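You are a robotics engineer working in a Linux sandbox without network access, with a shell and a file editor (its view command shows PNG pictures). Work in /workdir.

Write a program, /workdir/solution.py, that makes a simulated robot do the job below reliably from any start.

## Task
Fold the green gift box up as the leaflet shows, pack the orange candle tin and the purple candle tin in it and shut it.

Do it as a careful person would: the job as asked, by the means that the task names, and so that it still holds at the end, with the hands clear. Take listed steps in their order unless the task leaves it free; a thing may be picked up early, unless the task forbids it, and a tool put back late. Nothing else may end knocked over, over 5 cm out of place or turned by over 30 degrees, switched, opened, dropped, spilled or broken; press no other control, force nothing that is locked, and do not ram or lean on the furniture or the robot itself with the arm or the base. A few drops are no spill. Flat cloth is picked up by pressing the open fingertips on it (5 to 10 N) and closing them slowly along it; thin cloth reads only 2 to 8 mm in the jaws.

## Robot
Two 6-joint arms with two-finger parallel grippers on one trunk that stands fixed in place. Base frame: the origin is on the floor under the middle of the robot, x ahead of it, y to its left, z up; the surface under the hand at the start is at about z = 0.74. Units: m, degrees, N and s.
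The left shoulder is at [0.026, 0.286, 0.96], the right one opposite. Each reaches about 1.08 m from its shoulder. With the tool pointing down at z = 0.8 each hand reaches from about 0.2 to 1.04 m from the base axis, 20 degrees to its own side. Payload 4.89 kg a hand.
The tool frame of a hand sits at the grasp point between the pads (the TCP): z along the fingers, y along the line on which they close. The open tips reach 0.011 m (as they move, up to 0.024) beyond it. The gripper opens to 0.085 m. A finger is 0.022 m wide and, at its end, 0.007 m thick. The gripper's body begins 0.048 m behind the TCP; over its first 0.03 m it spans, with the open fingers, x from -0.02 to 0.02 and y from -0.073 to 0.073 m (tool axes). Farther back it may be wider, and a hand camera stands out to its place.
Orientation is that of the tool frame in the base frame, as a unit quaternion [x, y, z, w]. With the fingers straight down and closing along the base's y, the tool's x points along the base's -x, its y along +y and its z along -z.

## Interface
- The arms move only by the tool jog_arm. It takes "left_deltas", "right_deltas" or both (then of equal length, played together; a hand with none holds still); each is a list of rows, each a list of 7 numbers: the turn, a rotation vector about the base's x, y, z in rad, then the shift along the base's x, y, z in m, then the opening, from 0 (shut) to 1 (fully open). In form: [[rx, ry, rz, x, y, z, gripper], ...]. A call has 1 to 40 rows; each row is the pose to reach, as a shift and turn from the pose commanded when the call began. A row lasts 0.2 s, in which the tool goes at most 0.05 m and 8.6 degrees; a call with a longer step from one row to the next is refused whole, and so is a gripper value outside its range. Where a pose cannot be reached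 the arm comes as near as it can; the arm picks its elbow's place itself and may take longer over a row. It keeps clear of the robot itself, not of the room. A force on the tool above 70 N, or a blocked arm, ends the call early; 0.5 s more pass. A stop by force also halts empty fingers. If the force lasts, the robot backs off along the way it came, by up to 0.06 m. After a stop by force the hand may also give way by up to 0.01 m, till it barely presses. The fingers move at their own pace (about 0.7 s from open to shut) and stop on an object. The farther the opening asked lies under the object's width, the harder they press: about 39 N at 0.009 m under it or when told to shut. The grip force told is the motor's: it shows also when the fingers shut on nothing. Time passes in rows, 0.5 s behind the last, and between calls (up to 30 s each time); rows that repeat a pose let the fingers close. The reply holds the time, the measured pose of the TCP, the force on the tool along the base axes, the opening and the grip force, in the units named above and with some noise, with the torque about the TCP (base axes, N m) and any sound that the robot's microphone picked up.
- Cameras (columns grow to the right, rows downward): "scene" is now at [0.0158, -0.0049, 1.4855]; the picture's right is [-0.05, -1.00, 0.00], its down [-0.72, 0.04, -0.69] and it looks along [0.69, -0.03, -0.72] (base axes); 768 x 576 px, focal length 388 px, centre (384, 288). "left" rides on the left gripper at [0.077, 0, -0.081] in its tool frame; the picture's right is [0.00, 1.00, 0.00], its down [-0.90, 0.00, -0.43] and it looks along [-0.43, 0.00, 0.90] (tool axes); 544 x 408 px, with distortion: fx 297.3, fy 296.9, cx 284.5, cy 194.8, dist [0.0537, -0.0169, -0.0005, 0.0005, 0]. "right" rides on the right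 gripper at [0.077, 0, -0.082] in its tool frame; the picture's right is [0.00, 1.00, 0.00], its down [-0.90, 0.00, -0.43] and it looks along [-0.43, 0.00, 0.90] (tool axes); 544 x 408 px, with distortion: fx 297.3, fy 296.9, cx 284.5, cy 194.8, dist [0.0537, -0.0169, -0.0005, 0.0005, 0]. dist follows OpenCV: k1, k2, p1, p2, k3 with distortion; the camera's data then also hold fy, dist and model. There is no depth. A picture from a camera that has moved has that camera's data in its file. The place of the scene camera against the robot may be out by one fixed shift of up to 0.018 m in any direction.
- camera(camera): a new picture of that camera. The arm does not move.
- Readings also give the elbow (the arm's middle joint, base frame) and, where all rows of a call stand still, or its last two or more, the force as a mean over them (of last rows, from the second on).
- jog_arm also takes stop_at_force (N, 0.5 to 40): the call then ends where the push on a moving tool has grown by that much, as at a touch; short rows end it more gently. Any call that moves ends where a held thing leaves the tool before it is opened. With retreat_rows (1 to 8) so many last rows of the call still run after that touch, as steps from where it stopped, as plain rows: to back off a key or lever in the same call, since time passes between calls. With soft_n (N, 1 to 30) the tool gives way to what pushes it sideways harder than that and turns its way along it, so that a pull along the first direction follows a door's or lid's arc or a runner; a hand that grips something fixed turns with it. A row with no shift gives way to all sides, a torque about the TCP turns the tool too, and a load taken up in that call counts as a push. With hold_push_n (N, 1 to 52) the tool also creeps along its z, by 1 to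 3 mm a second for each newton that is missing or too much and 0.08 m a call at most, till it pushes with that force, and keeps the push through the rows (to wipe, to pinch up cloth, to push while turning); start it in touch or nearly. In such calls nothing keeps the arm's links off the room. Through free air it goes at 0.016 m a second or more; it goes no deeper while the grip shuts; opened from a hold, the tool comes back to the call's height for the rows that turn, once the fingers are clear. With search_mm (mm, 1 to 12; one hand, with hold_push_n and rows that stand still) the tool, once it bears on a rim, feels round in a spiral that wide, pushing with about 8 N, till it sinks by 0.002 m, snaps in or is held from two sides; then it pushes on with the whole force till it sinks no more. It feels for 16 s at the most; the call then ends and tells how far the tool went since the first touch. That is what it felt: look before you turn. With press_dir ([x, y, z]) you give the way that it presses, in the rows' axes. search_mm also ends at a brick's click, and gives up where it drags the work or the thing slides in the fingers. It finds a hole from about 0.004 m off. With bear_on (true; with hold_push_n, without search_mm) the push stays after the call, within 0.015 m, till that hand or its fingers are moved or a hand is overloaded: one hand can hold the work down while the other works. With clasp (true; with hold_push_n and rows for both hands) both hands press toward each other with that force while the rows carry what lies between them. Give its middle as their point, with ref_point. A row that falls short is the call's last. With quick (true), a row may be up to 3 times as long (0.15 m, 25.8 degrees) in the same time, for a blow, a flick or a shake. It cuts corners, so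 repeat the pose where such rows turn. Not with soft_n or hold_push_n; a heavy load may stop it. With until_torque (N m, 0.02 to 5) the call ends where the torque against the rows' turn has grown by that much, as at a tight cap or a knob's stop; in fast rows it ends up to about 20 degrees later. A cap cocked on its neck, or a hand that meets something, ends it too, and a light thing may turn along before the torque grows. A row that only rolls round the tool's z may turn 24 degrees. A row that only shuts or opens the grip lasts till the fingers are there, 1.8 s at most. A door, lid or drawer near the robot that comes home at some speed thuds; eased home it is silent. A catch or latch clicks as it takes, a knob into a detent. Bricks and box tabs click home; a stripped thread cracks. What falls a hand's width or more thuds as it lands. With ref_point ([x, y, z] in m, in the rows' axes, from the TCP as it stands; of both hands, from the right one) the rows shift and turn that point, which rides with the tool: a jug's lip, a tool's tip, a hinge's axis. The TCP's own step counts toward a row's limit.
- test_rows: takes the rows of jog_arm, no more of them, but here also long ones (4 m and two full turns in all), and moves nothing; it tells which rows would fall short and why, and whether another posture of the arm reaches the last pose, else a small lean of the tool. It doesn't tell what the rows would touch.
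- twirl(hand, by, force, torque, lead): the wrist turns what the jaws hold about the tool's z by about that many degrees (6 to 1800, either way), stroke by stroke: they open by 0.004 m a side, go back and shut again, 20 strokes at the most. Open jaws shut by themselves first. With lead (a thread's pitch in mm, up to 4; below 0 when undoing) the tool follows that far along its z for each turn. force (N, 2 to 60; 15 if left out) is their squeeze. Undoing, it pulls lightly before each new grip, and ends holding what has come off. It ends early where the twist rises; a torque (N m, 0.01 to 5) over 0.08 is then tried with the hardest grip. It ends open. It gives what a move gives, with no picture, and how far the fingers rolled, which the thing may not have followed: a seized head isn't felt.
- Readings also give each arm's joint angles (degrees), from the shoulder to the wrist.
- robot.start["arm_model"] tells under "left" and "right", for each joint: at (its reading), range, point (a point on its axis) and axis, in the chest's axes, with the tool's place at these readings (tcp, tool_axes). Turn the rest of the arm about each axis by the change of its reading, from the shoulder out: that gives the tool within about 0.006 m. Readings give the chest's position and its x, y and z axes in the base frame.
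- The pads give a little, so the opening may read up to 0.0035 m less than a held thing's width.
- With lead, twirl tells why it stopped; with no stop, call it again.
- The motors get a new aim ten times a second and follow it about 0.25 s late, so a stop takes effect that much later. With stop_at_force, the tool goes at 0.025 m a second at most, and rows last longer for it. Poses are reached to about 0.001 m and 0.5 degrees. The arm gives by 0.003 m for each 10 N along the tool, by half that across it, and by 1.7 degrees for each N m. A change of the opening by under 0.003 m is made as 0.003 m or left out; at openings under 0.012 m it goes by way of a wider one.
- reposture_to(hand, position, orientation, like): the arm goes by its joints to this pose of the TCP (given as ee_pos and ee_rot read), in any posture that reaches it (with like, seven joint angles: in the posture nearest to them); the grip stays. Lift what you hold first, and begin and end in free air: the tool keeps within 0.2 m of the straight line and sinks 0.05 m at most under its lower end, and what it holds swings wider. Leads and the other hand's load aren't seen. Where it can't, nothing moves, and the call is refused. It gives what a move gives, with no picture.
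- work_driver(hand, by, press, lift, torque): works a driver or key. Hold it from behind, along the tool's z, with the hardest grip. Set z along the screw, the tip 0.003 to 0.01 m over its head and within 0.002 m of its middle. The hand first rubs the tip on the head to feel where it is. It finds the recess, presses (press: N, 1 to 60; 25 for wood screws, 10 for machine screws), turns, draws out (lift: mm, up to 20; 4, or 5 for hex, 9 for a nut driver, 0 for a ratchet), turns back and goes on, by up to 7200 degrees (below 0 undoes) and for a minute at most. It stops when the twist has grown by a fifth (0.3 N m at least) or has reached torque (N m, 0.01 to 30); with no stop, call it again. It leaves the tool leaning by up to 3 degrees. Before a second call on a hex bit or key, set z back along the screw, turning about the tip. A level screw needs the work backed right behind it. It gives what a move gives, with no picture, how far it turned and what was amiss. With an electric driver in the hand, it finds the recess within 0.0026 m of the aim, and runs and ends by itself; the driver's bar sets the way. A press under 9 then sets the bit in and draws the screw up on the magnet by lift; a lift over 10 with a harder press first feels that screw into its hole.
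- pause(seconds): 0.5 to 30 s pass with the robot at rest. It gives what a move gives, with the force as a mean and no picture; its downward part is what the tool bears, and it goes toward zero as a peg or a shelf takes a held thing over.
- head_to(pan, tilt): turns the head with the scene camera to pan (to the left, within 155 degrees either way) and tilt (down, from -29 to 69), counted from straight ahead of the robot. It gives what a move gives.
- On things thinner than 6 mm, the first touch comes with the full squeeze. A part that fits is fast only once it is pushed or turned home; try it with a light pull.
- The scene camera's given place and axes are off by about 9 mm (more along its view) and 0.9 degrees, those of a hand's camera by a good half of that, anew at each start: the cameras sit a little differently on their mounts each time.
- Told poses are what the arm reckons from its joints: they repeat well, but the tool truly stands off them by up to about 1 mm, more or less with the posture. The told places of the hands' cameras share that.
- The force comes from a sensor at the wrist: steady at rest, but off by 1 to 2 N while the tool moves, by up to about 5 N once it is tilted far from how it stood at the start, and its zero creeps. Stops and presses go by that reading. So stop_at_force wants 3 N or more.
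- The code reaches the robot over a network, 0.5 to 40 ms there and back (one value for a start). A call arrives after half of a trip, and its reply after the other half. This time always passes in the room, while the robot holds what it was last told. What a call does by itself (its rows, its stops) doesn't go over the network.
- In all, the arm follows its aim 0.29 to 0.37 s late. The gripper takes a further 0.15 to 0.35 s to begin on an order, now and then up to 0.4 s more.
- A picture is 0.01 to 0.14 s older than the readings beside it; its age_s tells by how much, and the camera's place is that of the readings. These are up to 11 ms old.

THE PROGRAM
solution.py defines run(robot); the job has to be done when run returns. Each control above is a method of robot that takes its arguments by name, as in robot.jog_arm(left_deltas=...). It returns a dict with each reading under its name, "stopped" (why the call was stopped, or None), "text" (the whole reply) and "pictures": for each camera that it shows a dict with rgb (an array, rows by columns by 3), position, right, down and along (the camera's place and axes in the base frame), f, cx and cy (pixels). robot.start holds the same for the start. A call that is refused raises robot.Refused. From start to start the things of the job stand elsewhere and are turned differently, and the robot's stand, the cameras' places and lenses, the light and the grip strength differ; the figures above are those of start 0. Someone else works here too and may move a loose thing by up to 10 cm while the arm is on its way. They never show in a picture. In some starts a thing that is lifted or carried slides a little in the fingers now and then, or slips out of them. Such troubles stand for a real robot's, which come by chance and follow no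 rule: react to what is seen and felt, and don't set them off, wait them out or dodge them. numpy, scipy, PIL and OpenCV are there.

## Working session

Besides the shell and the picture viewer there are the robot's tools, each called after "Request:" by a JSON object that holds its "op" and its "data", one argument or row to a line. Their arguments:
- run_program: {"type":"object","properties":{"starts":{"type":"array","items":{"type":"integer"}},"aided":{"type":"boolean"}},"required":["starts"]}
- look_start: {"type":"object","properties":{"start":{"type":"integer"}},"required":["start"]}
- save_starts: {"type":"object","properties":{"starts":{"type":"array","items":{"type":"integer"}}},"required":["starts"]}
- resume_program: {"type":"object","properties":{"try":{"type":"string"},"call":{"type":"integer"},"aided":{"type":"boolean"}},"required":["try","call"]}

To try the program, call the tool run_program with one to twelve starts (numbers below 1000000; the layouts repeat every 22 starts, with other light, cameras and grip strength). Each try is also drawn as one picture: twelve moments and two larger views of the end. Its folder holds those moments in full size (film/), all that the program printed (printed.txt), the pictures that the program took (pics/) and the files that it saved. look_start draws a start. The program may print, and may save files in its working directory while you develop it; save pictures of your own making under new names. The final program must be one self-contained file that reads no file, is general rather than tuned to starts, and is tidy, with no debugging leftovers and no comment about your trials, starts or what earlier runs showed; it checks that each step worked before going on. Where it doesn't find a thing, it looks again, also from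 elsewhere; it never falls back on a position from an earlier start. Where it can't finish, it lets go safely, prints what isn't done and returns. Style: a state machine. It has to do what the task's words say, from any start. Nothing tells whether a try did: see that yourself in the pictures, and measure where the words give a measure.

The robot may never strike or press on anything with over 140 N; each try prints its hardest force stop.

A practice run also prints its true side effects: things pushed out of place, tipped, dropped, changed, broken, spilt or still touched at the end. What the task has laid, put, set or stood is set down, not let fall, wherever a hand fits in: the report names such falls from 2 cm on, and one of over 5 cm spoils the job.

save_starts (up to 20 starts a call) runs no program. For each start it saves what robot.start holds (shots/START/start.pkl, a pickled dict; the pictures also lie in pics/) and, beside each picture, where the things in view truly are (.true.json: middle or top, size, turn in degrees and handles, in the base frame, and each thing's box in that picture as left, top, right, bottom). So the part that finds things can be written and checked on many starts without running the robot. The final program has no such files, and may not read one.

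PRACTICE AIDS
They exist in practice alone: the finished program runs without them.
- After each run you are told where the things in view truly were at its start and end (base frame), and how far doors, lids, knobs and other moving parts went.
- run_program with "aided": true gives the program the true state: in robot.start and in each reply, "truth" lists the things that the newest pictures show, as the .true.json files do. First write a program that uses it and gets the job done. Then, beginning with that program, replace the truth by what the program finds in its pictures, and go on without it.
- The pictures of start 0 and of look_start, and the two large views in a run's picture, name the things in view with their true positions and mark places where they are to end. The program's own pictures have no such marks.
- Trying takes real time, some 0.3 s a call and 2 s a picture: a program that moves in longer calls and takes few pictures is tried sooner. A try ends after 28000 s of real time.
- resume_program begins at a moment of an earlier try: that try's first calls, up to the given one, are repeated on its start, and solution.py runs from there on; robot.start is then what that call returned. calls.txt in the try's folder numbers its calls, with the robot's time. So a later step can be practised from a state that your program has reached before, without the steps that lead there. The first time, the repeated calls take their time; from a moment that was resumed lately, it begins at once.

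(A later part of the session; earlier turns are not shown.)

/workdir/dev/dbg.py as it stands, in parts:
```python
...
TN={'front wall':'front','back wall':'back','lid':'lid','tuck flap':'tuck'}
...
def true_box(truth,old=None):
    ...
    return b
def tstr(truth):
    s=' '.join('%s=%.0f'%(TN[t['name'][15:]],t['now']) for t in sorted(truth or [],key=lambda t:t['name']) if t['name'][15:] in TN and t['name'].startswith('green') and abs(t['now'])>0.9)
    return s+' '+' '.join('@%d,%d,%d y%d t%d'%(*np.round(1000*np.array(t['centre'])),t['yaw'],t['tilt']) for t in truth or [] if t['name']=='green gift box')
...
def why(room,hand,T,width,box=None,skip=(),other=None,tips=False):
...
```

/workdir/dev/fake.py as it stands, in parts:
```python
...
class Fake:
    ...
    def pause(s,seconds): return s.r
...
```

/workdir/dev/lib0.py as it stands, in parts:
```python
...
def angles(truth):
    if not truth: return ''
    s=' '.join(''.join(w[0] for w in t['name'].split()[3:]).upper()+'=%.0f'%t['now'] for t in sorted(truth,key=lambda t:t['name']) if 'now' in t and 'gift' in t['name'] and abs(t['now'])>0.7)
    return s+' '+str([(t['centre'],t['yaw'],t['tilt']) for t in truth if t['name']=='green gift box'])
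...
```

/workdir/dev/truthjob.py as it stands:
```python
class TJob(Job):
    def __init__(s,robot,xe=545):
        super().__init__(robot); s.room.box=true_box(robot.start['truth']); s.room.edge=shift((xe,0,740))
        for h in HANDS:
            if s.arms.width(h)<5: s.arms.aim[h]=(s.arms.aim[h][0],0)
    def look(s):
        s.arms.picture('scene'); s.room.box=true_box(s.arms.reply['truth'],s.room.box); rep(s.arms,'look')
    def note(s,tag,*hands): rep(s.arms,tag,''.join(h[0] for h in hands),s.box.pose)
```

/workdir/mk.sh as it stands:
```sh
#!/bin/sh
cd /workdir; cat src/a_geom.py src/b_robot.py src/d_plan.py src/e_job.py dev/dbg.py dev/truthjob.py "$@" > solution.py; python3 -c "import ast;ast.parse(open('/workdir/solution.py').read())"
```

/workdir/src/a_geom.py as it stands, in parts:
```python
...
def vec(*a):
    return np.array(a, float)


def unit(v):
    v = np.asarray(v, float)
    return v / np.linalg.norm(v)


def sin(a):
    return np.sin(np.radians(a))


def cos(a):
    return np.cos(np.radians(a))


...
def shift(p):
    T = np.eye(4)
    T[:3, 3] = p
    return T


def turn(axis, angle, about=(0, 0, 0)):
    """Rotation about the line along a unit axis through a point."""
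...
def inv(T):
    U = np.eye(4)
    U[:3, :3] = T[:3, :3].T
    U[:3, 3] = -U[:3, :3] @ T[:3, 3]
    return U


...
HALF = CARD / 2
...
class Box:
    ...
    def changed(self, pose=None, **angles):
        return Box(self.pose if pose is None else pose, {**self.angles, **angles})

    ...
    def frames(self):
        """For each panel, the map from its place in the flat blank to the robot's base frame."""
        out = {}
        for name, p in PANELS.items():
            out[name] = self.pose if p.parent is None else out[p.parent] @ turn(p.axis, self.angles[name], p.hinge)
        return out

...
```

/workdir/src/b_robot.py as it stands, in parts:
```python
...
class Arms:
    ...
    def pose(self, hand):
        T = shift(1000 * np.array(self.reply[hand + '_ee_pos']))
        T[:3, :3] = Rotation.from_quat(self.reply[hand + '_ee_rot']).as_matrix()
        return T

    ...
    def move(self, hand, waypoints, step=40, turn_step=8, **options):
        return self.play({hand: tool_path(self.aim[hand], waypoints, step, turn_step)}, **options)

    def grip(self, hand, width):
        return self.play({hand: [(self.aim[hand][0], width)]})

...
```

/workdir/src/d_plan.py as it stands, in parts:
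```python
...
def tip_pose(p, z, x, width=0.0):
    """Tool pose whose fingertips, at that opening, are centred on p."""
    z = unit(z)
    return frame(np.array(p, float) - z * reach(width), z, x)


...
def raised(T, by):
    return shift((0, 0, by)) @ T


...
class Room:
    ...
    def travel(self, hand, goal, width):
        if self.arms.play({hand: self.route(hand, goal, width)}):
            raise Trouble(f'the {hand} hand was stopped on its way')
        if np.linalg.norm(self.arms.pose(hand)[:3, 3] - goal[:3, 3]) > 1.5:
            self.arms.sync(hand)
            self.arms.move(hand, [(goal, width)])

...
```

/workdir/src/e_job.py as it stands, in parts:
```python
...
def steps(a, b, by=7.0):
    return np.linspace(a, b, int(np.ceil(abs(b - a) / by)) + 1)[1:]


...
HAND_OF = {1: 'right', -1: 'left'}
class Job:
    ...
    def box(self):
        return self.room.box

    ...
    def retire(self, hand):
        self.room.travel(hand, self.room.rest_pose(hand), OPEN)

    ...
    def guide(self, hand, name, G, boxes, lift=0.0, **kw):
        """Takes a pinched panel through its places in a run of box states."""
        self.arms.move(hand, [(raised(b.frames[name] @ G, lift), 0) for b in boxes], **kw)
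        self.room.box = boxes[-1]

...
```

View /workdir/runs/023_start10/film.png

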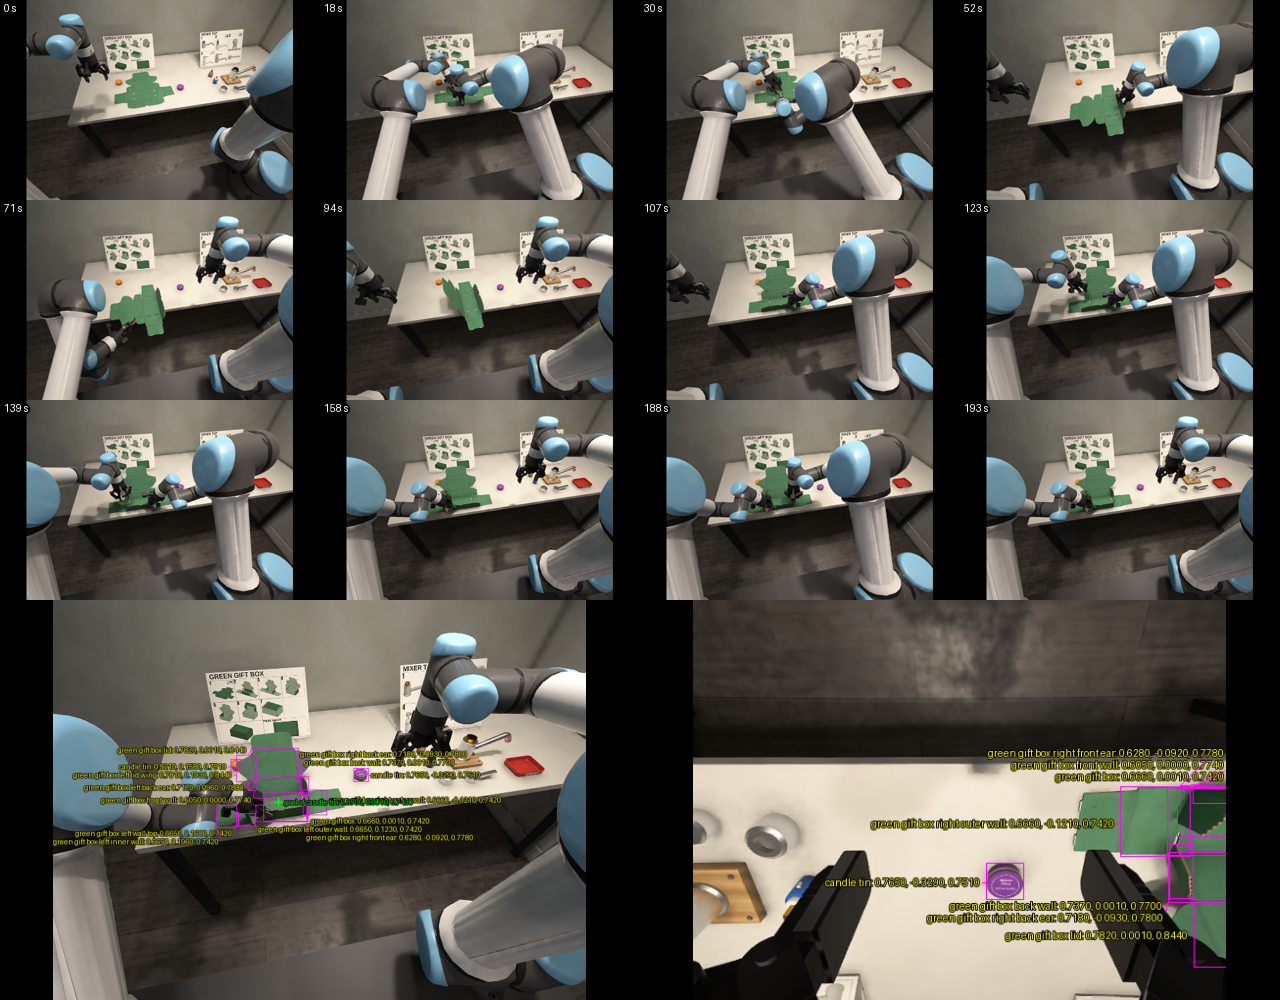

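```bash
cd /workdir && cat > dev/e15.py <<'EOF'
def resume_holder(J,hand):
    J.look(); T=J.arms.pose(hand); J.holder=(hand,inv(J.box.frames['front'])@T)
def run(robot):
    J=TJob(robot); A=J.arms; R=J.room; resume_holder(J,'left')
    s=1; hand='right'
    J.guide('left','front',J.holder[1],[J.box.changed(front=86)],lift=-1); J.look()
    B=J.box.pose
    def P(u,z,w):   # inner finger's pad at u, tip at height z
        return B@tip_pose((s*(u+w/2),0,z),-Z,-Y,w),w
    T,w=P(242,-HALF+0.3,75)
    print(why(R,hand,T,w,J.box))
    R.travel(hand,raised(T,25),w); A.move(hand,[(T,w)],step=10); J.note('down',hand)
    A.move(hand,[P(226,-HALF+0.3,75)],step=3,stop_at_force=4); J.note('touch',hand,'left')
    for ps in ((5,10,16),(24,32,40),(50,60)):
        A.move(hand,[P(162+7+61*cos(p),61*sin(p)-HALF,75) for p in ps],step=8); J.note('psi%d'%ps[-1],hand)
    for u,z,w in ((157,83,75),(117,96,75),(77,98,75),(48,86,75),(42,72,75),(42,55,75),(42,55,48),(50,40,40),(60,28,30),(72,24,18),(80,24,9)):
        A.move(hand,[P(u,z,w)]*2,step=10); J.note('%d,%d'%(u,z),hand); print('   ',[l for l in A.reply['text'].split('\n') if 'ound' in l or 'heard' in l])
    A.grip(hand,30); A.move(hand,[(raised(A.aim[hand][0],110),30)]); J.retire(hand); J.look()
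EOF
./mk.sh dev/e15.py
```

```text
(no output)
```

Request:
{"op": "resume_program", "data": {
  "try": "023_start10",
  "call": 85,
  "aided": true
}}

```text
start 10: the program ran to its end; ended at 225 s after 24 calls; force stops 0; side effects: gift box front is still touched; picture: runs/024_start10/film.png
truly, at the start (base frame, m): green gift box middle [0.75, -0.037, 0.741], turned -88.0 degrees; candle tin middle [0.921, 0.158, 0.751], turned 178.0 degrees; green gift box inside top [0.754, -0.037, 0.743], turned -88.0 degrees; candle tin middle [0.765, -0.329, 0.751], turned -92.0 degrees; green gift box left inner wall middle [0.744, 0.158, 0.741], turned to 0.0 degrees (shut 90.0, open 0.0); green gift box left front ear middle [0.661, 0.069, 0.741], turned to -0.0 degrees (shut 90.0, open 0.0); green gift box left wall top middle [0.745, 0.121, 0.741], turned to 0.0 degrees (shut 90.0, open 0.0); green gift box left outer wall middle [0.746, 0.085, 0.741], turned to -0.0 degrees (shut 90.0, open 0.0); dome nut middle [0.675, -0.655, 0.758], turned -90.0 degrees; green gift box left back ear middle [0.833, 0.074, 0.741], turned to 0.0 degrees (shut 90.0, open 0.0); green gift box front wall middle [0.663, -0.04, 0.741], turned to 0.0 degrees (shut 90.0, open 0.0); green gift box back wall middle [0.838, -0.035, 0.741], turned to -0.0 degrees (shut 90.0, open 0.0); green gift box left lid wing middle [0.92, 0.07, 0.741], turned to 0.0 degrees (shut 90.0, open 0.0); new cartridge middle [0.773, -0.635, 0.774], turned -90.0 degrees
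truly, at the end (base frame, m): green gift box middle [0.666, 0.001, 0.742], turned -90.0 degrees; candle tin middle [0.921, 0.158, 0.751], turned 178.0 degrees; green gift box inside top [0.67, 0.001, 0.743], turned -90.0 degrees; candle tin middle [0.765, -0.329, 0.751], turned -92.0 degrees; green gift box left front ear middle [0.631, 0.095, 0.775], turned to 67.7 degrees (shut 90.0, open 0.0); green gift box front wall middle [0.609, 0.001, 0.775], turned to 85.9 degrees (shut 90.0, open 0.0); green gift box left outer wall middle [0.665, 0.123, 0.742], turned to 0.1 degrees (shut 90.0, open 0.0); green gift box left back ear middle [0.717, 0.097, 0.78], turned to 64.0 degrees (shut 90.0, open 0.0); green gift box left wall top middle [0.665, 0.16, 0.742], turned to -0.0 degrees (shut 90.0, open 0.0); green gift box back wall middle [0.737, 0.002, 0.771], turned to 59.5 degrees (shut 90.0, open 0.0); green gift box right front ear middle [0.631, -0.095, 0.775], turned to 62.5 degrees (shut 90.0, open 0.0); green gift box left inner wall middle [0.665, 0.196, 0.742], turned to -0.0 degrees (shut 90.0, open 0.0); green gift box right back ear middle [0.717, -0.093, 0.78], turned to 67.8 degrees (shut 90.0, open 0.0); green gift box left lid wing middle [0.78, 0.103, 0.844], turned to 0.1 degrees (shut 90.0, open 0.0); green gift box lid middle [0.781, 0.002, 0.844], turned to -0.7 degrees (shut 90.0, open 0.0); green gift box right outer wall middle [0.666, -0.121, 0.742], turned to 0.0 degrees (shut 90.0, open 0.0)
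truly, parts that move: green gift box left inner wall turns from 90 (shut) to 0 (open) degrees: 0 at the start, 0 to 0 on the way, -0 at the end; green gift box left front ear turns from 90 (shut) to 0 (open) degrees: -0 at the start, -1.3 to 72.6 on the way, 67.7 at the end; green gift box left wall top turns from 90 (shut) to 0 (open) degrees: 0 at the start, 0 to 0 on the way, -0 at the end; green gift box left outer wall turns from 90 (shut) to 0 (open) degrees: -0 at the start, -0.7 to 0.3 on the way, 0.1 at the end; green gift box left back ear turns from 90 (shut) to 0 (open) degrees: 0 at the start, -4.5 to 69 on the way, 64 at the end; green gift box front wall turns from 90 (shut) to 0 (open) degrees: 0 at the start, 0 to 86.1 on the way, 85.9 at the end; green gift box back wall turns from 90 (shut) to 0 (open) degrees: -0 at the start, -0 to 139.4 on the way, 59.5 at the end; green gift box left lid wing turns from 90 (shut) to 0 (open) degrees: 0 at the start, 0 to 0.1 on the way, 0.1 at the end
arL=64 frontearL=68 backearR=68 frontearR=72 @666,1,742 y-90 t0 
post 61 q=[  1  37 103 140  90   1] table 37 
down r[281   0  -1] F[ 0 -1  2] w75 | back=59 front=86 backearL=64 frontearL=68 backearR=68 frontearR=72 @666,1,742 y-90 t0 
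touch l[-40 -57  36] F[-2 -1  1] w3 r[265   0  -1] F[3 0 1] w76 | back=59 front=86 backearL=64 frontearL=68 backearR=68 frontearR=72 @666,2,742 y-90 t0 
psi16 r[266   0  16] F[ 2  0 -1] w75 | back=59 front=86 backearL=64 frontearL=68 backearR=68 frontearR=72 innerR=3 outerR=4 topR=3 @666,2,742 y-90 t0 
psi40 r[254   1  38] F[ 3  0 -1] w76 | back=59 front=86 backearL=64 frontearL=68 backearR=68 frontearR=72 innerR=8 outerR=9 topR=9 @666,2,742 y-90 t0 
psi60 r[238   0  52] F[3 0 0] w76 | back=59 front=86 backearL=64 frontearL=68 backearR=68 frontearR=72 innerR=13 outerR=12 topR=14 @666,2,742 y-90 t0 
157,83 r[195   0  83] F[0 0 0] w75 | back=59 front=86 backearL=64 frontearL=68 backearR=68 frontearR=72 innerR=-2 topR=4 @666,1,742 y-90 t0 
    []
117,96 r[156   1  96] F[0 0 0] w75 | back=59 front=86 backearL=64 frontearL=68 backearR=68 frontearR=72 innerR=-2 topR=4 @666,1,742 y-90 t0 
    []
77,98 r[115   0  98] F[0 0 0] w75 | back=59 front=86 backearL=64 frontearL=68 backearR=68 frontearR=72 innerR=-2 topR=4 @666,1,742 y-90 t0 
    []
48,86 r[86  1 86] F[0 1 0] w75 | back=59 front=86 backearL=64 frontearL=68 backearR=68 frontearR=72 topR=4 @666,1,742 y-90 t0 
    []
42,72 r[80  0 72] F[0 0 0] w75 | back=59 front=86 backearL=64 frontearL=68 backearR=68 frontearR=72 topR=4 @666,1,742 y-90 t0 
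    []
42,55 r[80  0 55] F[1 1 0] w75 | back=59 front=86 backearL=64 frontearL=68 backearR=68 frontearR=72 innerR=-2 topR=4 @666,1,742 y-90 t0 
    []
42,55 r[67  1 55] F[1 0 0] w48 | back=59 front=86 backearL=64 frontearL=68 backearR=68 frontearR=72 topR=4 @666,1,742 y-90 t0 
    []
50,40 r[71  1 40] F[0 0 0] w40 | back=59 front=86 backearL=64 frontearL=68 backearR=68 frontearR=72 innerR=-2 topR=4 @666,1,742 y-90 t0 
    []
60,28 r[76  0 28] F[0 0 0] w30 | back=59 front=86 backearL=64 frontearL=68 backearR=68 frontearR=72 innerR=-2 topR=4 @666,1,742 y-90 t0 
    []
72,24 r[82  0 24] F[0 0 0] w18 | back=59 front=86 backearL=64 frontearL=68 backearR=68 frontearR=68 innerR=-2 topR=4 @666,1,742 y-90 t0 
    []
80,24 r[85  1 24] F[0 0 0] w8 | back=59 front=86 backearL=64 frontearL=68 backearR=68 frontearR=68 innerR=-2 topR=4 @666,1,742 y-90 t0 
    []
look | back=60 front=86 backearL=64 frontearL=68 backearR=68 frontearR=62 @666,1,742 y-90 t0
```

```bash
cd /workdir && cat > dev/e15.py <<'EOF'
def resume_holder(J,hand):
    J.look(); T=J.arms.pose(hand); J.holder=(hand,inv(J.box.frames['front'])@T)
ONLY=('front','back','outerR','topR','innerR','backearR','frontearR')
def snd(A):
    return ' '.join(l for l in A.reply['text'].split('\n') if 'ound' in l or 'heard' in l)
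def run(robot):
    J=TJob(robot); A=J.arms; R=J.room; resume_holder(J,'left')
    s=1; hand='right'
    J.guide('left','front',J.holder[1],[J.box.changed(front=86)],lift=-1); J.look()
    B=J.box.pose
    def P(u,z,w):   # inner finger's pad at u, tip at height z
        return B@tip_pose((s*(u+w/2),0,z),-Z,-Y,w),w
    T,w=P(242,-HALF+0.3,0)
    R.travel(hand,raised(T,25),w); A.move(hand,[(T,w)],step=10)
    A.move(hand,[P(226,-HALF+0.3,0)],step=3,stop_at_force=4); J.note('touch',hand,'left')
    for ps in ((5,10,16,24,32,40),(50,60)):
        A.move(hand,[P(162+7+61*cos(p),61*sin(p)-HALF,0) for p in ps],step=8); J.note('psi%d'%ps[-1],hand)
    for u,z,w in ((157,83,0),(117,96,0),(77,98,0),(48,86,0),(42,72,0),(42,72,75),(42,55,75),(42,55,48),(50,40,40),(60,28,30),(72,24,18),(80,24,9)):
        A.move(hand,[P(u,z,w)]*2,step=10); J.note('%d,%d'%(u,z)+snd(A),hand)
    A.grip(hand,30); A.move(hand,[(raised(A.aim[hand][0],110),30)]); J.retire(hand); J.look()
EOF
python3 - <<'EOF'
s=open('/workdir/dev/dbg.py').read()
s=s.replace("and abs(t['now'])>0.9)","and abs(t['now'])>0.9 and (not ONLY or TN[t['name'][15:]] in ONLY))").replace("def tstr(truth):","ONLY=()\ndef tstr(truth):")
s=s.replace("'%s=%.0f'%(TN[t['name'][15:]],t['now'])","'%s%.0f'%(TN[t['name'][15:]].replace('backear','be').replace('frontear','fe').replace('inner','in').replace('outer','out'),t['now'])")
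open('/workdir/dev/dbg.py','w').write(s)
EOF
./mk.sh dev/e15.py
```

```text
(no output)
```

Request:
{"op": "resume_program", "data": {
  "try": "023_start10",
  "call": 85,
  "aided": true
}}

```text
start 10: the program ran to its end; ended at 227 s after 24 calls; force stops 0; side effects: gift box front is still touched; picture: runs/025_start10/film.png
truly, at the start (base frame, m): green gift box middle [0.75, -0.037, 0.741], turned -88.0 degrees; candle tin middle [0.921, 0.158, 0.751], turned 178.0 degrees; green gift box inside top [0.754, -0.037, 0.743], turned -88.0 degrees; candle tin middle [0.765, -0.329, 0.751], turned -92.0 degrees; green gift box left inner wall middle [0.744, 0.158, 0.741], turned to 0.0 degrees (shut 90.0, open 0.0); green gift box left front ear middle [0.661, 0.069, 0.741], turned to -0.0 degrees (shut 90.0, open 0.0); green gift box left wall top middle [0.745, 0.121, 0.741], turned to 0.0 degrees (shut 90.0, open 0.0); green gift box left outer wall middle [0.746, 0.085, 0.741], turned to -0.0 degrees (shut 90.0, open 0.0); dome nut middle [0.675, -0.655, 0.758], turned -90.0 degrees; green gift box left back ear middle [0.833, 0.074, 0.741], turned to 0.0 degrees (shut 90.0, open 0.0); green gift box front wall middle [0.663, -0.04, 0.741], turned to 0.0 degrees (shut 90.0, open 0.0); green gift box back wall middle [0.838, -0.035, 0.741], turned to -0.0 degrees (shut 90.0, open 0.0); green gift box left lid wing middle [0.92, 0.07, 0.741], turned to 0.0 degrees (shut 90.0, open 0.0); new cartridge middle [0.773, -0.635, 0.774], turned -90.0 degrees
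truly, at the end (base frame, m): green gift box middle [0.666, 0.002, 0.742], turned -90.0 degrees; candle tin middle [0.921, 0.158, 0.751], turned 178.0 degrees; green gift box inside top [0.67, 0.002, 0.743], turned -90.0 degrees; candle tin middle [0.765, -0.329, 0.751], turned -92.0 degrees; green gift box left front ear middle [0.631, 0.095, 0.775], turned to 67.7 degrees (shut 90.0, open 0.0); green gift box front wall middle [0.609, 0.001, 0.775], turned to 85.8 degrees (shut 90.0, open 0.0); green gift box left outer wall middle [0.665, 0.124, 0.742], turned to 0.1 degrees (shut 90.0, open 0.0); green gift box left back ear middle [0.717, 0.097, 0.78], turned to 64.0 degrees (shut 90.0, open 0.0); green gift box left wall top middle [0.665, 0.16, 0.742], turned to -0.0 degrees (shut 90.0, open 0.0); green gift box back wall middle [0.737, 0.002, 0.771], turned to 59.5 degrees (shut 90.0, open 0.0); green gift box right front ear middle [0.631, -0.094, 0.775], turned to 63.2 degrees (shut 90.0, open 0.0); green gift box left inner wall middle [0.665, 0.197, 0.742], turned to -0.0 degrees (shut 90.0, open 0.0); green gift box right back ear middle [0.717, -0.092, 0.78], turned to 67.8 degrees (shut 90.0, open 0.0); green gift box left lid wing middle [0.781, 0.104, 0.844], turned to 0.1 degrees (shut 90.0, open 0.0); green gift box lid middle [0.781, 0.002, 0.844], turned to -0.7 degrees (shut 90.0, open 0.0); green gift box right outer wall middle [0.666, -0.12, 0.742], turned to 0.1 degrees (shut 90.0, open 0.0)
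truly, parts that move: green gift box left inner wall turns from 90 (shut) to 0 (open) degrees: 0 at the start, 0 to 0 on the way, -0 at the end; green gift box left front ear turns from 90 (shut) to 0 (open) degrees: -0 at the start, -0 to 67.7 on the way, 67.7 at the end; green gift box left wall top turns from 90 (shut) to 0 (open) degrees: 0 at the start, 0 to 0 on the way, -0 at the end; green gift box left outer wall turns from 90 (shut) to 0 (open) degrees: -0 at the start, -0 to 0.1 on the way, 0.1 at the end; green gift box left back ear turns from 90 (shut) to 0 (open) degrees: 0 at the start, 0 to 64.1 on the way, 64 at the end; green gift box front wall turns from 90 (shut) to 0 (open) degrees: 0 at the start, 0 to 86 on the way, 85.8 at the end; green gift box back wall turns from 90 (shut) to 0 (open) degrees: -0 at the start, -0 to 59.5 on the way, 59.5 at the end; green gift box left lid wing turns from 90 (shut) to 0 (open) degrees: 0 at the start, 0 to 0.1 on the way, 0.1 at the end
look | back59 front78 beR68 feR72 @666,1,742 y-90 t0 
look | back59 front86 beR68 feR72 @666,1,741 y-90 t0 
touch l[-40 -57  36] F[ 0 -1  1] w3 r[232   0  -1] F[1 0 0] w0 | back59 front86 beR68 feR72 @666,2,742 y-90 t0 stopped in row 6 (right hand): the force on the tool changed
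psi40 r[218   0  38] F[5 1 1] w0 | back59 front86 beR68 feR72 inR15 outR2 topR16 @666,4,742 y-90 t0 
psi60 r[202   1  54] F[ 6 -1  4] w0 | back59 front86 beR68 feR72 inR32 topR22 @666,4,742 y-89 t0 
157,83 r[158   0  83] F[0 0 0] w0 | back59 front86 beR68 feR72 inR18 topR5 @666,2,742 y-90 t0 
117,96 r[117   0  95] F[ 0  0 -1] w0 | back59 front86 beR68 feR72 inR18 topR5 @666,2,742 y-90 t0 
77,98 r[78  0 98] F[0 0 0] w0 | back59 front86 beR68 feR72 topR5 @666,2,742 y-90 t0 
48,86 r[48  0 86] F[0 0 0] w0 | back59 front86 beR68 feR72 topR5 @666,2,742 y-90 t0 
42,72 r[42  0 72] F[1 0 0] w0 | back59 front86 beR68 feR72 topR5 @666,2,742 y-90 t0 
42,72 r[80  0 71] F[0 0 0] w75 | back59 front86 beR68 feR72 inR18 topR5 @666,2,742 y-90 t0 
42,55 r[80  0 54] F[0 1 0] w75 | back59 front86 beR68 feR72 inR18 topR5 @666,2,742 y-90 t0 
42,55 r[67  1 55] F[ 0  0 -1] w48 | back59 front86 beR68 feR72 topR5 @666,2,742 y-90 t0 
50,40 r[71  0 40] F[0 0 0] w40 | back59 front86 beR68 feR72 inR18 topR5 @666,2,742 y-90 t0 
60,28 r[76  0 28] F[0 0 0] w30 | back59 front86 beR68 feR71 inR18 topR5 @666,2,742 y-90 t0 
72,24 r[82  0 24] F[0 0 1] w18 | back59 front86 beR68 feR69 inR18 topR5 @666,2,742 y-90 t0 
80,24 r[85  1 24] F[-1  0  0] w10 | back59 front86 beR68 feR68 inR18 topR5 @666,2,742 y-90 t0 
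look | back60 front86 beR68 feR63 @666,2,742 y-90 t0
```

```bash
cd /workdir && python3 - <<'EOF'
s=open('dev/e15.py').read()
a=s.index("    for ps in"); b=s.index("    A.grip(hand,30)")
s=s[:a]+'''    A.move(hand,[P(162+7+61*cos(p),61*sin(p)-HALF,0) for p in (5,10,16,24,32,40,50)],step=8); J.note('crease',hand)
    A.move(hand,[P(225,42,0),P(243,30,0),P(240,3,0)],step=15); J.note('off',hand)
    for u,z,w in ((225,6,0),(200,38,0),(157,72,0),(119,89,0),(76,88,0),(50,76,0),(50,76,75),(42,55,75),(42,55,48),(50,40,40),(60,28,30),(72,24,18),(80,24,9)):
        A.move(hand,[P(u,z,w)]*2,step=10); J.note('%d,%d'%(u,z)+snd(A),hand)
'''+s[b:]
open('dev/e15.py','w').write(s)
EOF
./mk.sh dev/e15.py
```

```text
(no output)
```

Request:
{"op": "resume_program", "data": {
  "try": "023_start10",
  "call": 85,
  "aided": true
}}

```text
start 10: the program ran to its end; ended at 230 s after 25 calls; force stops 0; side effects: gift box front is still touched; picture: runs/026_start10/film.png
truly, at the start (base frame, m): green gift box middle [0.75, -0.037, 0.741], turned -88.0 degrees; candle tin middle [0.921, 0.158, 0.751], turned 178.0 degrees; green gift box inside top [0.754, -0.037, 0.743], turned -88.0 degrees; candle tin middle [0.765, -0.329, 0.751], turned -92.0 degrees; green gift box left inner wall middle [0.744, 0.158, 0.741], turned to 0.0 degrees (shut 90.0, open 0.0); green gift box left front ear middle [0.661, 0.069, 0.741], turned to -0.0 degrees (shut 90.0, open 0.0); green gift box left wall top middle [0.745, 0.121, 0.741], turned to 0.0 degrees (shut 90.0, open 0.0); green gift box left outer wall middle [0.746, 0.085, 0.741], turned to -0.0 degrees (shut 90.0, open 0.0); dome nut middle [0.675, -0.655, 0.758], turned -90.0 degrees; green gift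 box left back ear middle [0.833, 0.074, 0.741], turned to 0.0 degrees (shut 90.0, open 0.0); green gift box front wall middle [0.663, -0.04, 0.741], turned to 0.0 degrees (shut 90.0, open 0.0); green gift box back wall middle [0.838, -0.035, 0.741], turned to -0.0 degrees (shut 90.0, open 0.0); green gift box left lid wing middle [0.92, 0.07, 0.741], turned to 0.0 degrees (shut 90.0, open 0.0); new cartridge middle [0.773, -0.635, 0.774], turned -90.0 degrees
truly, at the end (base frame, m): green gift box middle [0.666, 0.002, 0.742], turned -90.0 degrees; candle tin middle [0.921, 0.158, 0.751], turned 178.0 degrees; green gift box inside top [0.67, 0.002, 0.743], turned -90.0 degrees; candle tin middle [0.765, -0.329, 0.751], turned -92.0 degrees; green gift box left front ear middle [0.631, 0.096, 0.775], turned to 67.7 degrees (shut 90.0, open 0.0); green gift box front wall middle [0.61, 0.002, 0.775], turned to 86.0 degrees (shut 90.0, open 0.0); green gift box left outer wall middle [0.665, 0.124, 0.742], turned to 0.1 degrees (shut 90.0, open 0.0); green gift box left back ear middle [0.717, 0.098, 0.78], turned to 64.0 degrees (shut 90.0, open 0.0); green gift box left wall top middle [0.665, 0.161, 0.742], turned to -0.0 degrees (shut 90.0, open 0.0); green gift box back wall middle [0.737, 0.002, 0.77], turned to 59.5 degrees (shut 90.0, open 0.0); green gift box right front ear middle [0.631, -0.094, 0.775], turned to 61.6 degrees (shut 90.0, open 0.0); green gift box left inner wall middle [0.665, 0.197, 0.742], turned to -0.0 degrees (shut 90.0, open 0.0); green gift box right back ear middle [0.718, -0.092, 0.78], turned to 67.8 degrees (shut 90.0, open 0.0); green gift box left lid wing middle [0.781, 0.104, 0.844], turned to 0.1 degrees (shut 90.0, open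 0.0); green gift box lid middle [0.781, 0.002, 0.844], turned to -0.7 degrees (shut 90.0, open 0.0); green gift box right outer wall middle [0.666, -0.12, 0.744], turned to 4.3 degrees (shut 90.0, open 0.0)
truly, parts that move: green gift box left inner wall turns from 90 (shut) to 0 (open) degrees: 0 at the start, 0 to 0 on the way, -0 at the end; green gift box left front ear turns from 90 (shut) to 0 (open) degrees: -0 at the start, -0 to 67.7 on the way, 67.7 at the end; green gift box left wall top turns from 90 (shut) to 0 (open) degrees: 0 at the start, 0 to 0 on the way, -0 at the end; green gift box left outer wall turns from 90 (shut) to 0 (open) degrees: -0 at the start, -0 to 0.1 on the way, 0.1 at the end; green gift box left back ear turns from 90 (shut) to 0 (open) degrees: 0 at the start, 0 to 64.1 on the way, 64 at the end; green gift box front wall turns from 90 (shut) to 0 (open) degrees: 0 at the start, 0 to 86.5 on the way, 86 at the end; green gift box back wall turns from 90 (shut) to 0 (open) degrees: -0 at the start, -0 to 59.5 on the way, 59.5 at the end; green gift box left lid wing turns from 90 (shut) to 0 (open) degrees: 0 at the start, 0 to 0.1 on the way, 0.1 at the end
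look | back59 front78 beR68 feR72 @666,1,742 y-90 t0 
look | back59 front86 beR68 feR72 @666,1,741 y-90 t0 
touch l[-40 -57  36] F[-1 -1  0] w3 r[232   0  -1] F[1 0 0] w0 | back59 front86 beR68 feR72 @666,2,742 y-90 t0 stopped in row 6 (right hand): the force on the tool changed
crease r[210   0  47] F[5 1 2] w0 | back59 front86 beR68 feR72 inR22 topR23 @666,4,742 y-90 t0 
off r[240   1   3] F[0 0 0] w0 | back59 front86 beR68 feR72 inR6 topR6 @666,2,742 y-90 t0 
225,6 r[231   1   8] F[16  1  4] w0 | back59 front86 beR68 feR72 inR8 topR7 @666,7,742 y-89 t0 
200,38 r[204   2  45] F[12  0 14] w0 | back59 front86 beR68 feR72 inR46 topR9 @666,9,743 y-89 t1 
157,72 r[158   0  72] F[ 1 -1  0] w0 | back59 front86 beR68 feR72 inR59 outR21 topR22 @666,2,742 y-89 t0 
119,89 r[119   0  89] F[1 0 0] w0 | back59 front86 beR68 feR72 inR33 outR4 topR6 @666,2,742 y-90 t0 
76,88 r[76  0 88] F[1 0 0] w0 | back59 front86 beR68 feR72 inR33 outR4 topR6 @666,2,742 y-90 t0 
50,76 r[50  0 76] F[0 1 0] w0 | back59 front86 beR68 feR72 outR4 topR6 @666,2,742 y-90 t0 
50,76 r[88  0 76] F[-1  0 -1] w75 | back59 front86 beR68 feR72 inR33 outR4 topR6 @666,2,742 y-90 t0 
42,55 r[80  0 55] F[0 0 1] w75 | back59 front86 beR68 feR72 inR33 outR4 topR6 @666,2,742 y-90 t0 
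42,55 r[67  0 55] F[0 0 0] w48 | back59 front86 beR68 feR72 inR33 outR4 topR6 @666,2,742 y-90 t0 
50,40 r[71  0 40] F[0 0 1] w40 | back59 front86 beR68 feR72 inR33 outR4 topR6 @666,2,742 y-90 t0 
60,28 r[76  0 28] F[0 0 0] w30 | back60 front86 beR68 feR71 inR33 outR4 topR6 @666,2,742 y-90 t0 
72,24 r[81  0 24] F[-1 -1  0] w18 | back60 front86 beR68 feR70 inR33 outR4 topR6 @666,2,742 y-90 t0 
80,24 r[85  0 24] F[0 0 0] w10 | back60 front86 beR68 feR69 inR33 outR4 topR6 @666,2,742 y-90 t0 
look | back60 front86 beR68 feR62 outR4 @666,2,742 y-90 t0
```

```bash
cd /workdir && cat > dev/e16.py <<'EOF'
def resume_holder(J,hand):
    J.look(); T=J.arms.pose(hand); J.holder=(hand,inv(J.box.frames['front'])@T)
ONLY=('front','back','outerR','topR','innerR','backearR','frontearR')
def snd(A):
    return ' '.join(l for l in A.reply['text'].split('\n') if 'ound' in l or 'heard' in l)
def roll_side(J,s):
    A=J.arms; R=J.room; hand=HAND_OF[s]; hold,G=J.holder
    box=J.box.changed(front=72); B=box.pose
    def nose(r,a,el):
        z=-vec(s*cos(el),0,sin(el)); up=vec(-s*sin(el),0,cos(el))
        p=vec(s*(88.3+r*cos(a)+HALF*sin(a)),0,r*sin(a)-HALF*cos(a))
        return B@tip_pose(p-7*up,z,-Y),0
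    def jaws(a,b):
        a,b=vec(s*a[0],0,a[1]),vec(s*b[0],0,b[1]); w=np.linalg.norm(a-b); y=unit(a-b)
        return B@tip_pose((a+b)/2,vec(s*y[2],0,-s*y[0]),-Y,w),w
    def on_inner(phi,d):
        p=vec(88.3,67)+6.8*vec(-sin(phi/2),cos(phi/2))+d*vec(-sin(phi),cos(phi))+HALF*vec(cos(phi),sin(phi))
        return p
    J.guide(hold,'front',G,[box,box.changed(B@turn(Y,-s*10,(-s*88.3,0,0)))],turn_step=4); J.note('rolled',hold)
    T,_=nose(118,8,40); out=shift(45*s*B[:3,0])@T
    print(why(R,hand,T,0,J.box))
    R.travel(hand,out,0); A.move(hand,[(T,0),nose(118,17,40)],step=12); J.note('under',hand)
    J.guide(hold,'front',G,[box],lift=-1,turn_step=4)
    for p in ((115,30,36),(105,50,30),(80,70,30),(60,85,30),(50,90,30)):
        A.move(hand,[nose(*p)],step=10); J.note(str(p),hand)
    J.guide(hold,'front',G,[box.changed(front=90)],lift=-1,turn_step=4); J.note('up',hand,hold)
    a=(90,45)
    for w in (20,45,71):
        A.move(hand,[jaws(a,vec(*a)+w*vec(-sin(30),cos(30)))]*2,step=10)
    J.note('open',hand)
    for phi,za,d in ((67,45,45),(90,45,45),(112,42,45),(135,37,45),(157,28,45),(170,24,45),(181,24,45)):
        A.move(hand,[jaws((90,za),on_inner(phi,d))]*2,step=8,turn_step=6); J.note('phi%d'%phi+snd(A),hand)
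    A.grip(hand,30); A.move(hand,[(raised(A.aim[hand][0],110),30)]); J.retire(hand); J.look()
def run(robot):
    J=TJob(robot); resume_holder(J,'left')
    roll_side(J,1)
EOF
./mk.sh dev/e16.py
```

```text
(no output)
```

Request:
{"op": "resume_program", "data": {
  "try": "023_start10",
  "call": 85,
  "aided": true
}}

```text
start 10: the program crashed; ended at 221 s after 20 calls; force stops 0; side effects: gift box front is still touched; gift box right side is still touched; gift box right inner is still touched; picture: runs/027_start10/film.png
truly, at the start (base frame, m): green gift box middle [0.75, -0.037, 0.741], turned -88.0 degrees; candle tin middle [0.921, 0.158, 0.751], turned 178.0 degrees; green gift box inside top [0.754, -0.037, 0.743], turned -88.0 degrees; candle tin middle [0.765, -0.329, 0.751], turned -92.0 degrees; green gift box left inner wall middle [0.744, 0.158, 0.741], turned to 0.0 degrees (shut 90.0, open 0.0); green gift box left front ear middle [0.661, 0.069, 0.741], turned to -0.0 degrees (shut 90.0, open 0.0); green gift box left wall top middle [0.745, 0.121, 0.741], turned to 0.0 degrees (shut 90.0, open 0.0); green gift box left outer wall middle [0.746, 0.085, 0.741], turned to -0.0 degrees (shut 90.0, open 0.0); dome nut middle [0.675, -0.655, 0.758], turned -90.0 degrees; green gift box left back ear middle [0.833, 0.074, 0.741], turned to 0.0 degrees (shut 90.0, open 0.0); green gift box front wall middle [0.663, -0.04, 0.741], turned to 0.0 degrees (shut 90.0, open 0.0); green gift box back wall middle [0.838, -0.035, 0.741], turned to -0.0 degrees (shut 90.0, open 0.0); green gift box left lid wing middle [0.92, 0.07, 0.741], turned to 0.0 degrees (shut 90.0, open 0.0); new cartridge middle [0.773, -0.635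, 0.774], turned -90.0 degrees
truly, at the end (base frame, m): green gift box middle [0.667, 0.002, 0.741], turned -89.0 degrees; candle tin middle [0.921, 0.158, 0.751], turned 178.0 degrees; green gift box inside top [0.671, 0.002, 0.743], turned -89.0 degrees; candle tin middle [0.765, -0.329, 0.751], turned -92.0 degrees; green gift box right wall top middle [0.668, -0.084, 0.811], turned to 50.3 degrees (shut 90.0, open 0.0); green gift box right inner wall middle [0.667, -0.071, 0.782], turned to 111.1 degrees (shut 90.0, open 0.0); green gift box right outer wall middle [0.668, -0.087, 0.775], turned to 89.5 degrees (shut 90.0, open 0.0); green gift box right front ear middle [0.637, -0.084, 0.774], turned to 89.5 degrees (shut 90.0, open 0.0); green gift box left front ear middle [0.634, 0.095, 0.774], turned to 67.7 degrees (shut 90.0, open 0.0); green gift box front wall middle [0.612, 0.001, 0.775], turned to 89.8 degrees (shut 90.0, open 0.0); green gift box right back ear middle [0.717, -0.083, 0.781], turned to 89.7 degrees (shut 90.0, open 0.0); green gift box left outer wall middle [0.665, 0.124, 0.742], turned to 0.7 degrees (shut 90.0, open 0.0); green gift box back wall middle [0.738, 0.003, 0.771], turned to 59.5 degrees (shut 90.0, open 0.0); green gift box left back ear middle [0.717, 0.098, 0.78], turned to 64.0 degrees (shut 90.0, open 0.0); green gift box right lid wing middle [0.783, -0.099, 0.844], turned to 0.0 degrees (shut 90.0, open 0.0); green gift box left wall top middle [0.665, 0.161, 0.742], turned to 0.1 degrees (shut 90.0, open 0.0)
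truly, parts that move: green gift box left inner wall turns from 90 (shut) to 0 (open) degrees: 0 at the start, 0 to 0 on the way, 0 at the end; green gift box left front ear turns from 90 (shut) to 0 (open) degrees: -0 at the start, -0 to 67.7 on the way, 67.7 at the end; green gift box left wall top turns from 90 (shut) to 0 (open) degrees: 0 at the start, 0 to 0.1 on the way, 0.1 at the end; green gift box left outer wall turns from 90 (shut) to 0 (open) degrees: -0 at the start, -0 to 9.6 on the way, 0.7 at the end; green gift box left back ear turns from 90 (shut) to 0 (open) degrees: 0 at the start, 0 to 64.1 on the way, 64 at the end; green gift box front wall turns from 90 (shut) to 0 (open) degrees: 0 at the start, 0 to 90.1 on the way, 89.8 at the end; green gift box back wall turns from 90 (shut) to 0 (open) degrees: -0 at the start, -0 to 59.5 on the way, 59.5 at the end; green gift box left lid wing turns from 90 (shut) to 0 (open) degrees: 0 at the start, 0 to 0.1 on the way, 0.1 at the end
feR72 @666,1,742 y-90 t0 
rolled l[-40 -65  34] F[2 0 0] w3 | back59 front72 beR68 feR72 @666,3,756 y-90 t10 
post 24 q=[-12  42 105 133  42 -19] table 17 innerR 7
under r[207   1 -24] F[-2 -2  1] w0 | back59 front72 beR68 feR72 outR2 @666,3,756 y-90 t10 
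(115, 30, 36) r[193   1  50] F[-3 -2  0] w0 | back59 front72 beR68 feR72 inR8 outR25 topR9 @666,1,742 y-90 t0 
(105, 50, 30) r[161   0  73] F[-2 -2  0] w0 | back59 front72 beR68 feR72 inR7 outR44 topR8 @666,1,742 y-90 t0 
(80, 70, 30) r[122   0  69] F[-1 -1  2] w0 | back58 front72 beR75 feR80 inR4 outR66 topR5 @666,2,742 y-89 t0 
(60, 85, 30) r[100   0  54] F[-1 -2  2] w0 | back58 front72 beR84 feR86 inR1 outR81 topR1 @666,2,741 y-89 t0 
(50, 90, 30) r[94  0 44] F[-1 -1  2] w0 | back58 front72 beR87 feR88 inR1 outR86 topR1 @666,2,741 y-90 t0 
up l[-40 -54  36] F[-1 -1  6] w3 r[94  0 44] F[-1 -2  1] w0 | back58 front90 beR87 feR89 inR1 outR86 topR1 @666,1,741 y-90 t0 
open r[74  0 77] F[ 1 -2  0] w73 | back58 front90 beR90 feR90 inR10 outR90 topR12 @667,2,743 y-89 t1 
phi67 r[69  1 70] F[ 0 -2  2] w68 | back58 front90 beR91 feR90 inR12 outR90 topR35 @667,2,742 y-89 t0 
phi90 r[66  1 61] F[ 1 -1  4] w61 | back58 front90 beR94 feR90 inR13 outR90 topR62 @667,2,742 y-89 t0 
phi112 r[66  1 51] F[-1 -1  5] w55 | back58 front90 beR94 feR90 inR40 outR90 topR65 @667,2,741 y-89 t0 
phi135 r[70  0 42] F[ 2 -1  7] w44 | back59 front90 beR90 feR89 inR91 outR89 topR53 @667,2,741 y-89 t0 
phi157 r[74  1 40] F[-3 -8 26] w36 | back59 front90 beR90 feR90 inR109 outR90 topR51 @667,2,741 y-89 t0 
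Traceback (most recent call last):
  File "solution.py", line 750, in run
    roll_side(J,1)
    ~~~~~~~~~^^^^^
  File "solution.py", line 746, in roll_side
    A.move(hand,[jaws((90,za),on_inner(phi,d))]*2,step=8,turn_step=6); J.note('phi%d'%phi+snd(A),hand)
    ~~~~~~^^^^^^^^^^^^^^^^^^^^^^^^^^^^^^^^^^^^^^^^^^^^^^^^^^^^^^^^^^^
  File "solution.py", line 337, in move
    return self.play({hand: tool_path(self.aim[hand], waypoints, step, turn_step)}, **options)
           ~~~~~~~~~^^^^^^^^^^^^^^^^^^^^^^^^^^^^^^^^^^^^^^^^^^^^^^^^^^^^^^^^^^^^^^^^^^^^^^^^^^
  File "solution.py", line 331, in play
    raise Trouble(f'the {h} hand did not get where it was sent')
<run_path>.Trouble: the right hand did not get where it was sent
```

```bash
cd /workdir && tail -4 runs/027_start10/calls.txt | cut -c1-300; python3 -c "
from PIL import Image
im=Image.open('runs/027_start10/film.png'); im.crop((0,600,1280,1000)).save('pics/z.png')"
```

```text
102 216.2 s jog_arm
103 218.3 s jog_arm
104 219.5 s jog_arm
105 220.6 s jog_arm
```

View /workdir/pics/z.png

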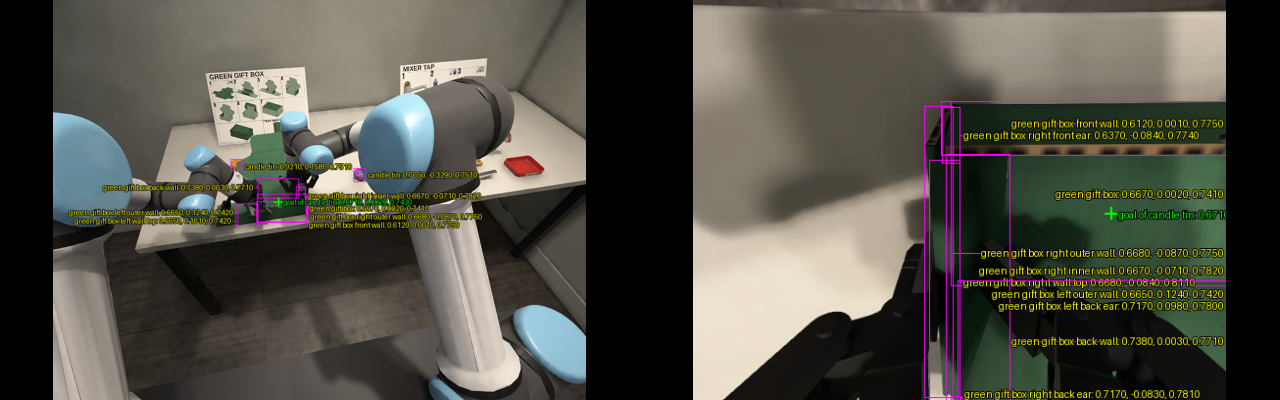

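```bash
cd /workdir && sed -n 18,30p runs/023_start10/calls.txt; cat > dev/e17.py <<'EOF'
ONLY=('front',)
def run(robot):
    J=TJob(robot); A=J.arms; J.look(); hand='right'; G=inv(J.box.frames['front'])@A.pose(hand)
    def to(*angs):
        a=J.box.angles['front']; L=[]
        for b in angs: L+=list(steps(a,b))+[b]; a=b
        J.guide(hand,'front',G,[J.box.changed(front=x) for x in L],lift=0)
    def free(tag):
        A.grip(hand,60); A.reply=robot.pause(seconds=1); J.note(tag+' free'); A.reply=robot.pause(seconds=10); J.note('  10 s')
        b=J.box; a=true_box(A.reply['truth'],b).angles['front']
        A.move(hand,[(b.changed(front=a).frames['front']@G,60)]); A.grip(hand,0); J.room.box=b.changed(front=a)
    to(142); J.note('at142',hand); to(88); free('quick')
    to(150); J.note('at150',hand); to(88); free('150')
    to(142); A.reply=robot.pause(seconds=20); J.note('dwell',hand); to(88); free('dwell')
    to(90); A.reply=robot.pause(seconds=20); free('dwell at 90')
    to(70); free('from 70')
EOF
./mk.sh dev/e17.py
```

```text
18 37.1 s camera
19 40.8 s jog_arm
20 45.6 s jog_arm
21 49.6 s jog_arm
22 52.0 s jog_arm
23 53.2 s jog_arm
24 61.3 s jog_arm
25 63.0 s jog_arm
26 63.0 s camera
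27 70.8 s jog_arm
28 71.7 s jog_arm
29 73.3 s jog_arm
30 75.2 s jog_arm
```

Request:
{"op": "resume_program", "data": {
  "try": "023_start10",
  "call": 19,
  "aided": true
}}

```text
start 10: the program ran to its end; ended at 184 s after 36 calls; force stops 0; side effects: gift box front is still touched; picture: runs/028_start10/film.png
truly, at the start (base frame, m): green gift box middle [0.75, -0.037, 0.741], turned -88.0 degrees; candle tin middle [0.921, 0.158, 0.751], turned 178.0 degrees; green gift box inside top [0.754, -0.037, 0.743], turned -88.0 degrees; candle tin middle [0.765, -0.329, 0.751], turned -92.0 degrees; green gift box left inner wall middle [0.744, 0.158, 0.741], turned to 0.0 degrees (shut 90.0, open 0.0); green gift box left front ear middle [0.661, 0.069, 0.741], turned to -0.0 degrees (shut 90.0, open 0.0); green gift box left wall top middle [0.745, 0.121, 0.741], turned to 0.0 degrees (shut 90.0, open 0.0); green gift box left outer wall middle [0.746, 0.085, 0.741], turned to -0.0 degrees (shut 90.0, open 0.0); dome nut middle [0.675, -0.655, 0.758], turned -90.0 degrees; green gift box left back ear middle [0.833, 0.074, 0.741], turned to 0.0 degrees (shut 90.0, open 0.0); green gift box front wall middle [0.663, -0.04, 0.741], turned to 0.0 degrees (shut 90.0, open 0.0); green gift box back wall middle [0.838, -0.035, 0.741], turned to -0.0 degrees (shut 90.0, open 0.0); green gift box left lid wing middle [0.92, 0.07, 0.741], turned to 0.0 degrees (shut 90.0, open 0.0); new cartridge middle [0.773, -0.635, 0.774], turned -90.0 degrees
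truly, at the end (base frame, m): green gift box middle [0.638, -0.048, 0.742], turned -90.0 degrees; candle tin middle [0.921, 0.158, 0.751], turned 178.0 degrees; green gift box inside top [0.642, -0.048, 0.743], turned -90.0 degrees; candle tin middle [0.765, -0.329, 0.751], turned -92.0 degrees; green gift box front wall middle [0.571, -0.048, 0.772], turned to 67.6 degrees (shut 90.0, open 0.0); green gift box left front ear middle [0.571, 0.061, 0.771], turned to -1.1 degrees (shut 90.0, open 0.0); green gift box left outer wall middle [0.638, 0.074, 0.742], turned to 0.2 degrees (shut 90.0, open 0.0); green gift box right front ear middle [0.571, -0.157, 0.771], turned to -1.1 degrees (shut 90.0, open 0.0); green gift box left wall top middle [0.638, 0.111, 0.742], turned to 0.0 degrees (shut 90.0, open 0.0); green gift box right outer wall middle [0.638, -0.17, 0.742], turned to 0.1 degrees (shut 90.0, open 0.0); green gift box back wall middle [0.726, -0.048, 0.742], turned to -0.0 degrees (shut 90.0, open 0.0); green gift box left inner wall middle [0.638, 0.147, 0.742], turned to -0.0 degrees (shut 90.0, open 0.0); green gift box left back ear middle [0.724, 0.061, 0.742], turned to 0.2 degrees (shut 90.0, open 0.0); green gift box right wall top middle [0.638, -0.207, 0.742], turned to -0.0 degrees (shut 90.0, open 0.0); green gift box right back ear middle [0.724, -0.157, 0.742], turned to 0.1 degrees (shut 90.0, open 0.0); green gift box right inner wall middle [0.638, -0.243, 0.742], turned to -0.0 degrees (shut 90.0, open 0.0)
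truly, parts that move: green gift box left inner wall turns from 90 (shut) to 0 (open) degrees: 0 at the start, 0 to 0 on the way, -0 at the end; green gift box left front ear turns from 90 (shut) to 0 (open) degrees: -0 at the start, -8.4 to -0 on the way, -1.1 at the end; green gift box left wall top turns from 90 (shut) to 0 (open) degrees: 0 at the start, 0 to 0 on the way, 0 at the end; green gift box left outer wall turns from 90 (shut) to 0 (open) degrees: -0 at the start, -0 to 0.2 on the way, 0.2 at the end; green gift box left back ear turns from 90 (shut) to 0 (open) degrees: 0 at the start, 0 to 0.2 on the way, 0.2 at the end; green gift box front wall turns from 90 (shut) to 0 (open) degrees: 0 at the start, 0 to 142.2 on the way, 67.6 at the end; green gift box back wall turns from 90 (shut) to 0 (open) degrees: -0 at the start, -0 to 1.3 on the way, -0 at the end; green gift box left lid wing turns from 90 (shut) to 0 (open) degrees: 0 at the start, 0 to 0.2 on the way, 0.2 at the end
look | front70 @637,-50,742 y-90 t1 
at142 r[-31 -19  29] F[0 2 6] w3 | front140 @639,-49,743 y-90 t1 
quick free | front72 @637,-50,742 y-90 t0 
  10 s | front72 @637,-50,742 y-90 t0 
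at150 r[-32 -16  28] F[-1  3 10] w4 | front142 @641,-47,742 y-90 t0 
150 free | front77 @637,-49,742 y-90 t0 
  10 s | front77 @637,-49,742 y-90 t0 
dwell r[-30 -22  31] F[1 2 6] w3 | front140 @633,-49,741 y-90 t0 
dwell free | front82 @636,-48,742 y-90 t0 
  10 s | front82 @636,-48,742 y-90 t0 
dwell at 90 free | front82 @637,-48,742 y-90 t0 
  10 s | front82 @637,-48,742 y-90 t0 
from 70 free | front69 @638,-48,742 y-90 t0 
  10 s | front69 @638,-48,742 y-90 t0
```

```bash
cd /workdir && python3 - <<'EOF'
s=open('dev/e17.py').read()
s=s[:s.index("    to(142); J.note('at142'")]
s=s.replace("A.reply=robot.pause(seconds=1); J.note(tag+' free'); A.reply=robot.pause(seconds=10); J.note('  10 s')","A.reply=robot.pause(seconds=1); J.note(tag+' free')")
s+='''    to(142); A.reply=robot.pause(seconds=20); to(100); free('dwell20')
    to(142); to(100); free('quick')
    to(142); to(100); free('quick')
    to(142,100,142,100,142,100); free('3 quick')
    to(142); A.reply=robot.pause(seconds=30); to(100); free('dwell30')
    to(142); A.reply=robot.pause(seconds=30); A.reply=robot.pause(seconds=30); to(100); free('dwell60')
    to(142,40,142,100); free('reverse to 40 and again')
'''
open('dev/e17.py','w').write(s)
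EOF
./mk.sh dev/e17.py
```

```text
(no output)
```

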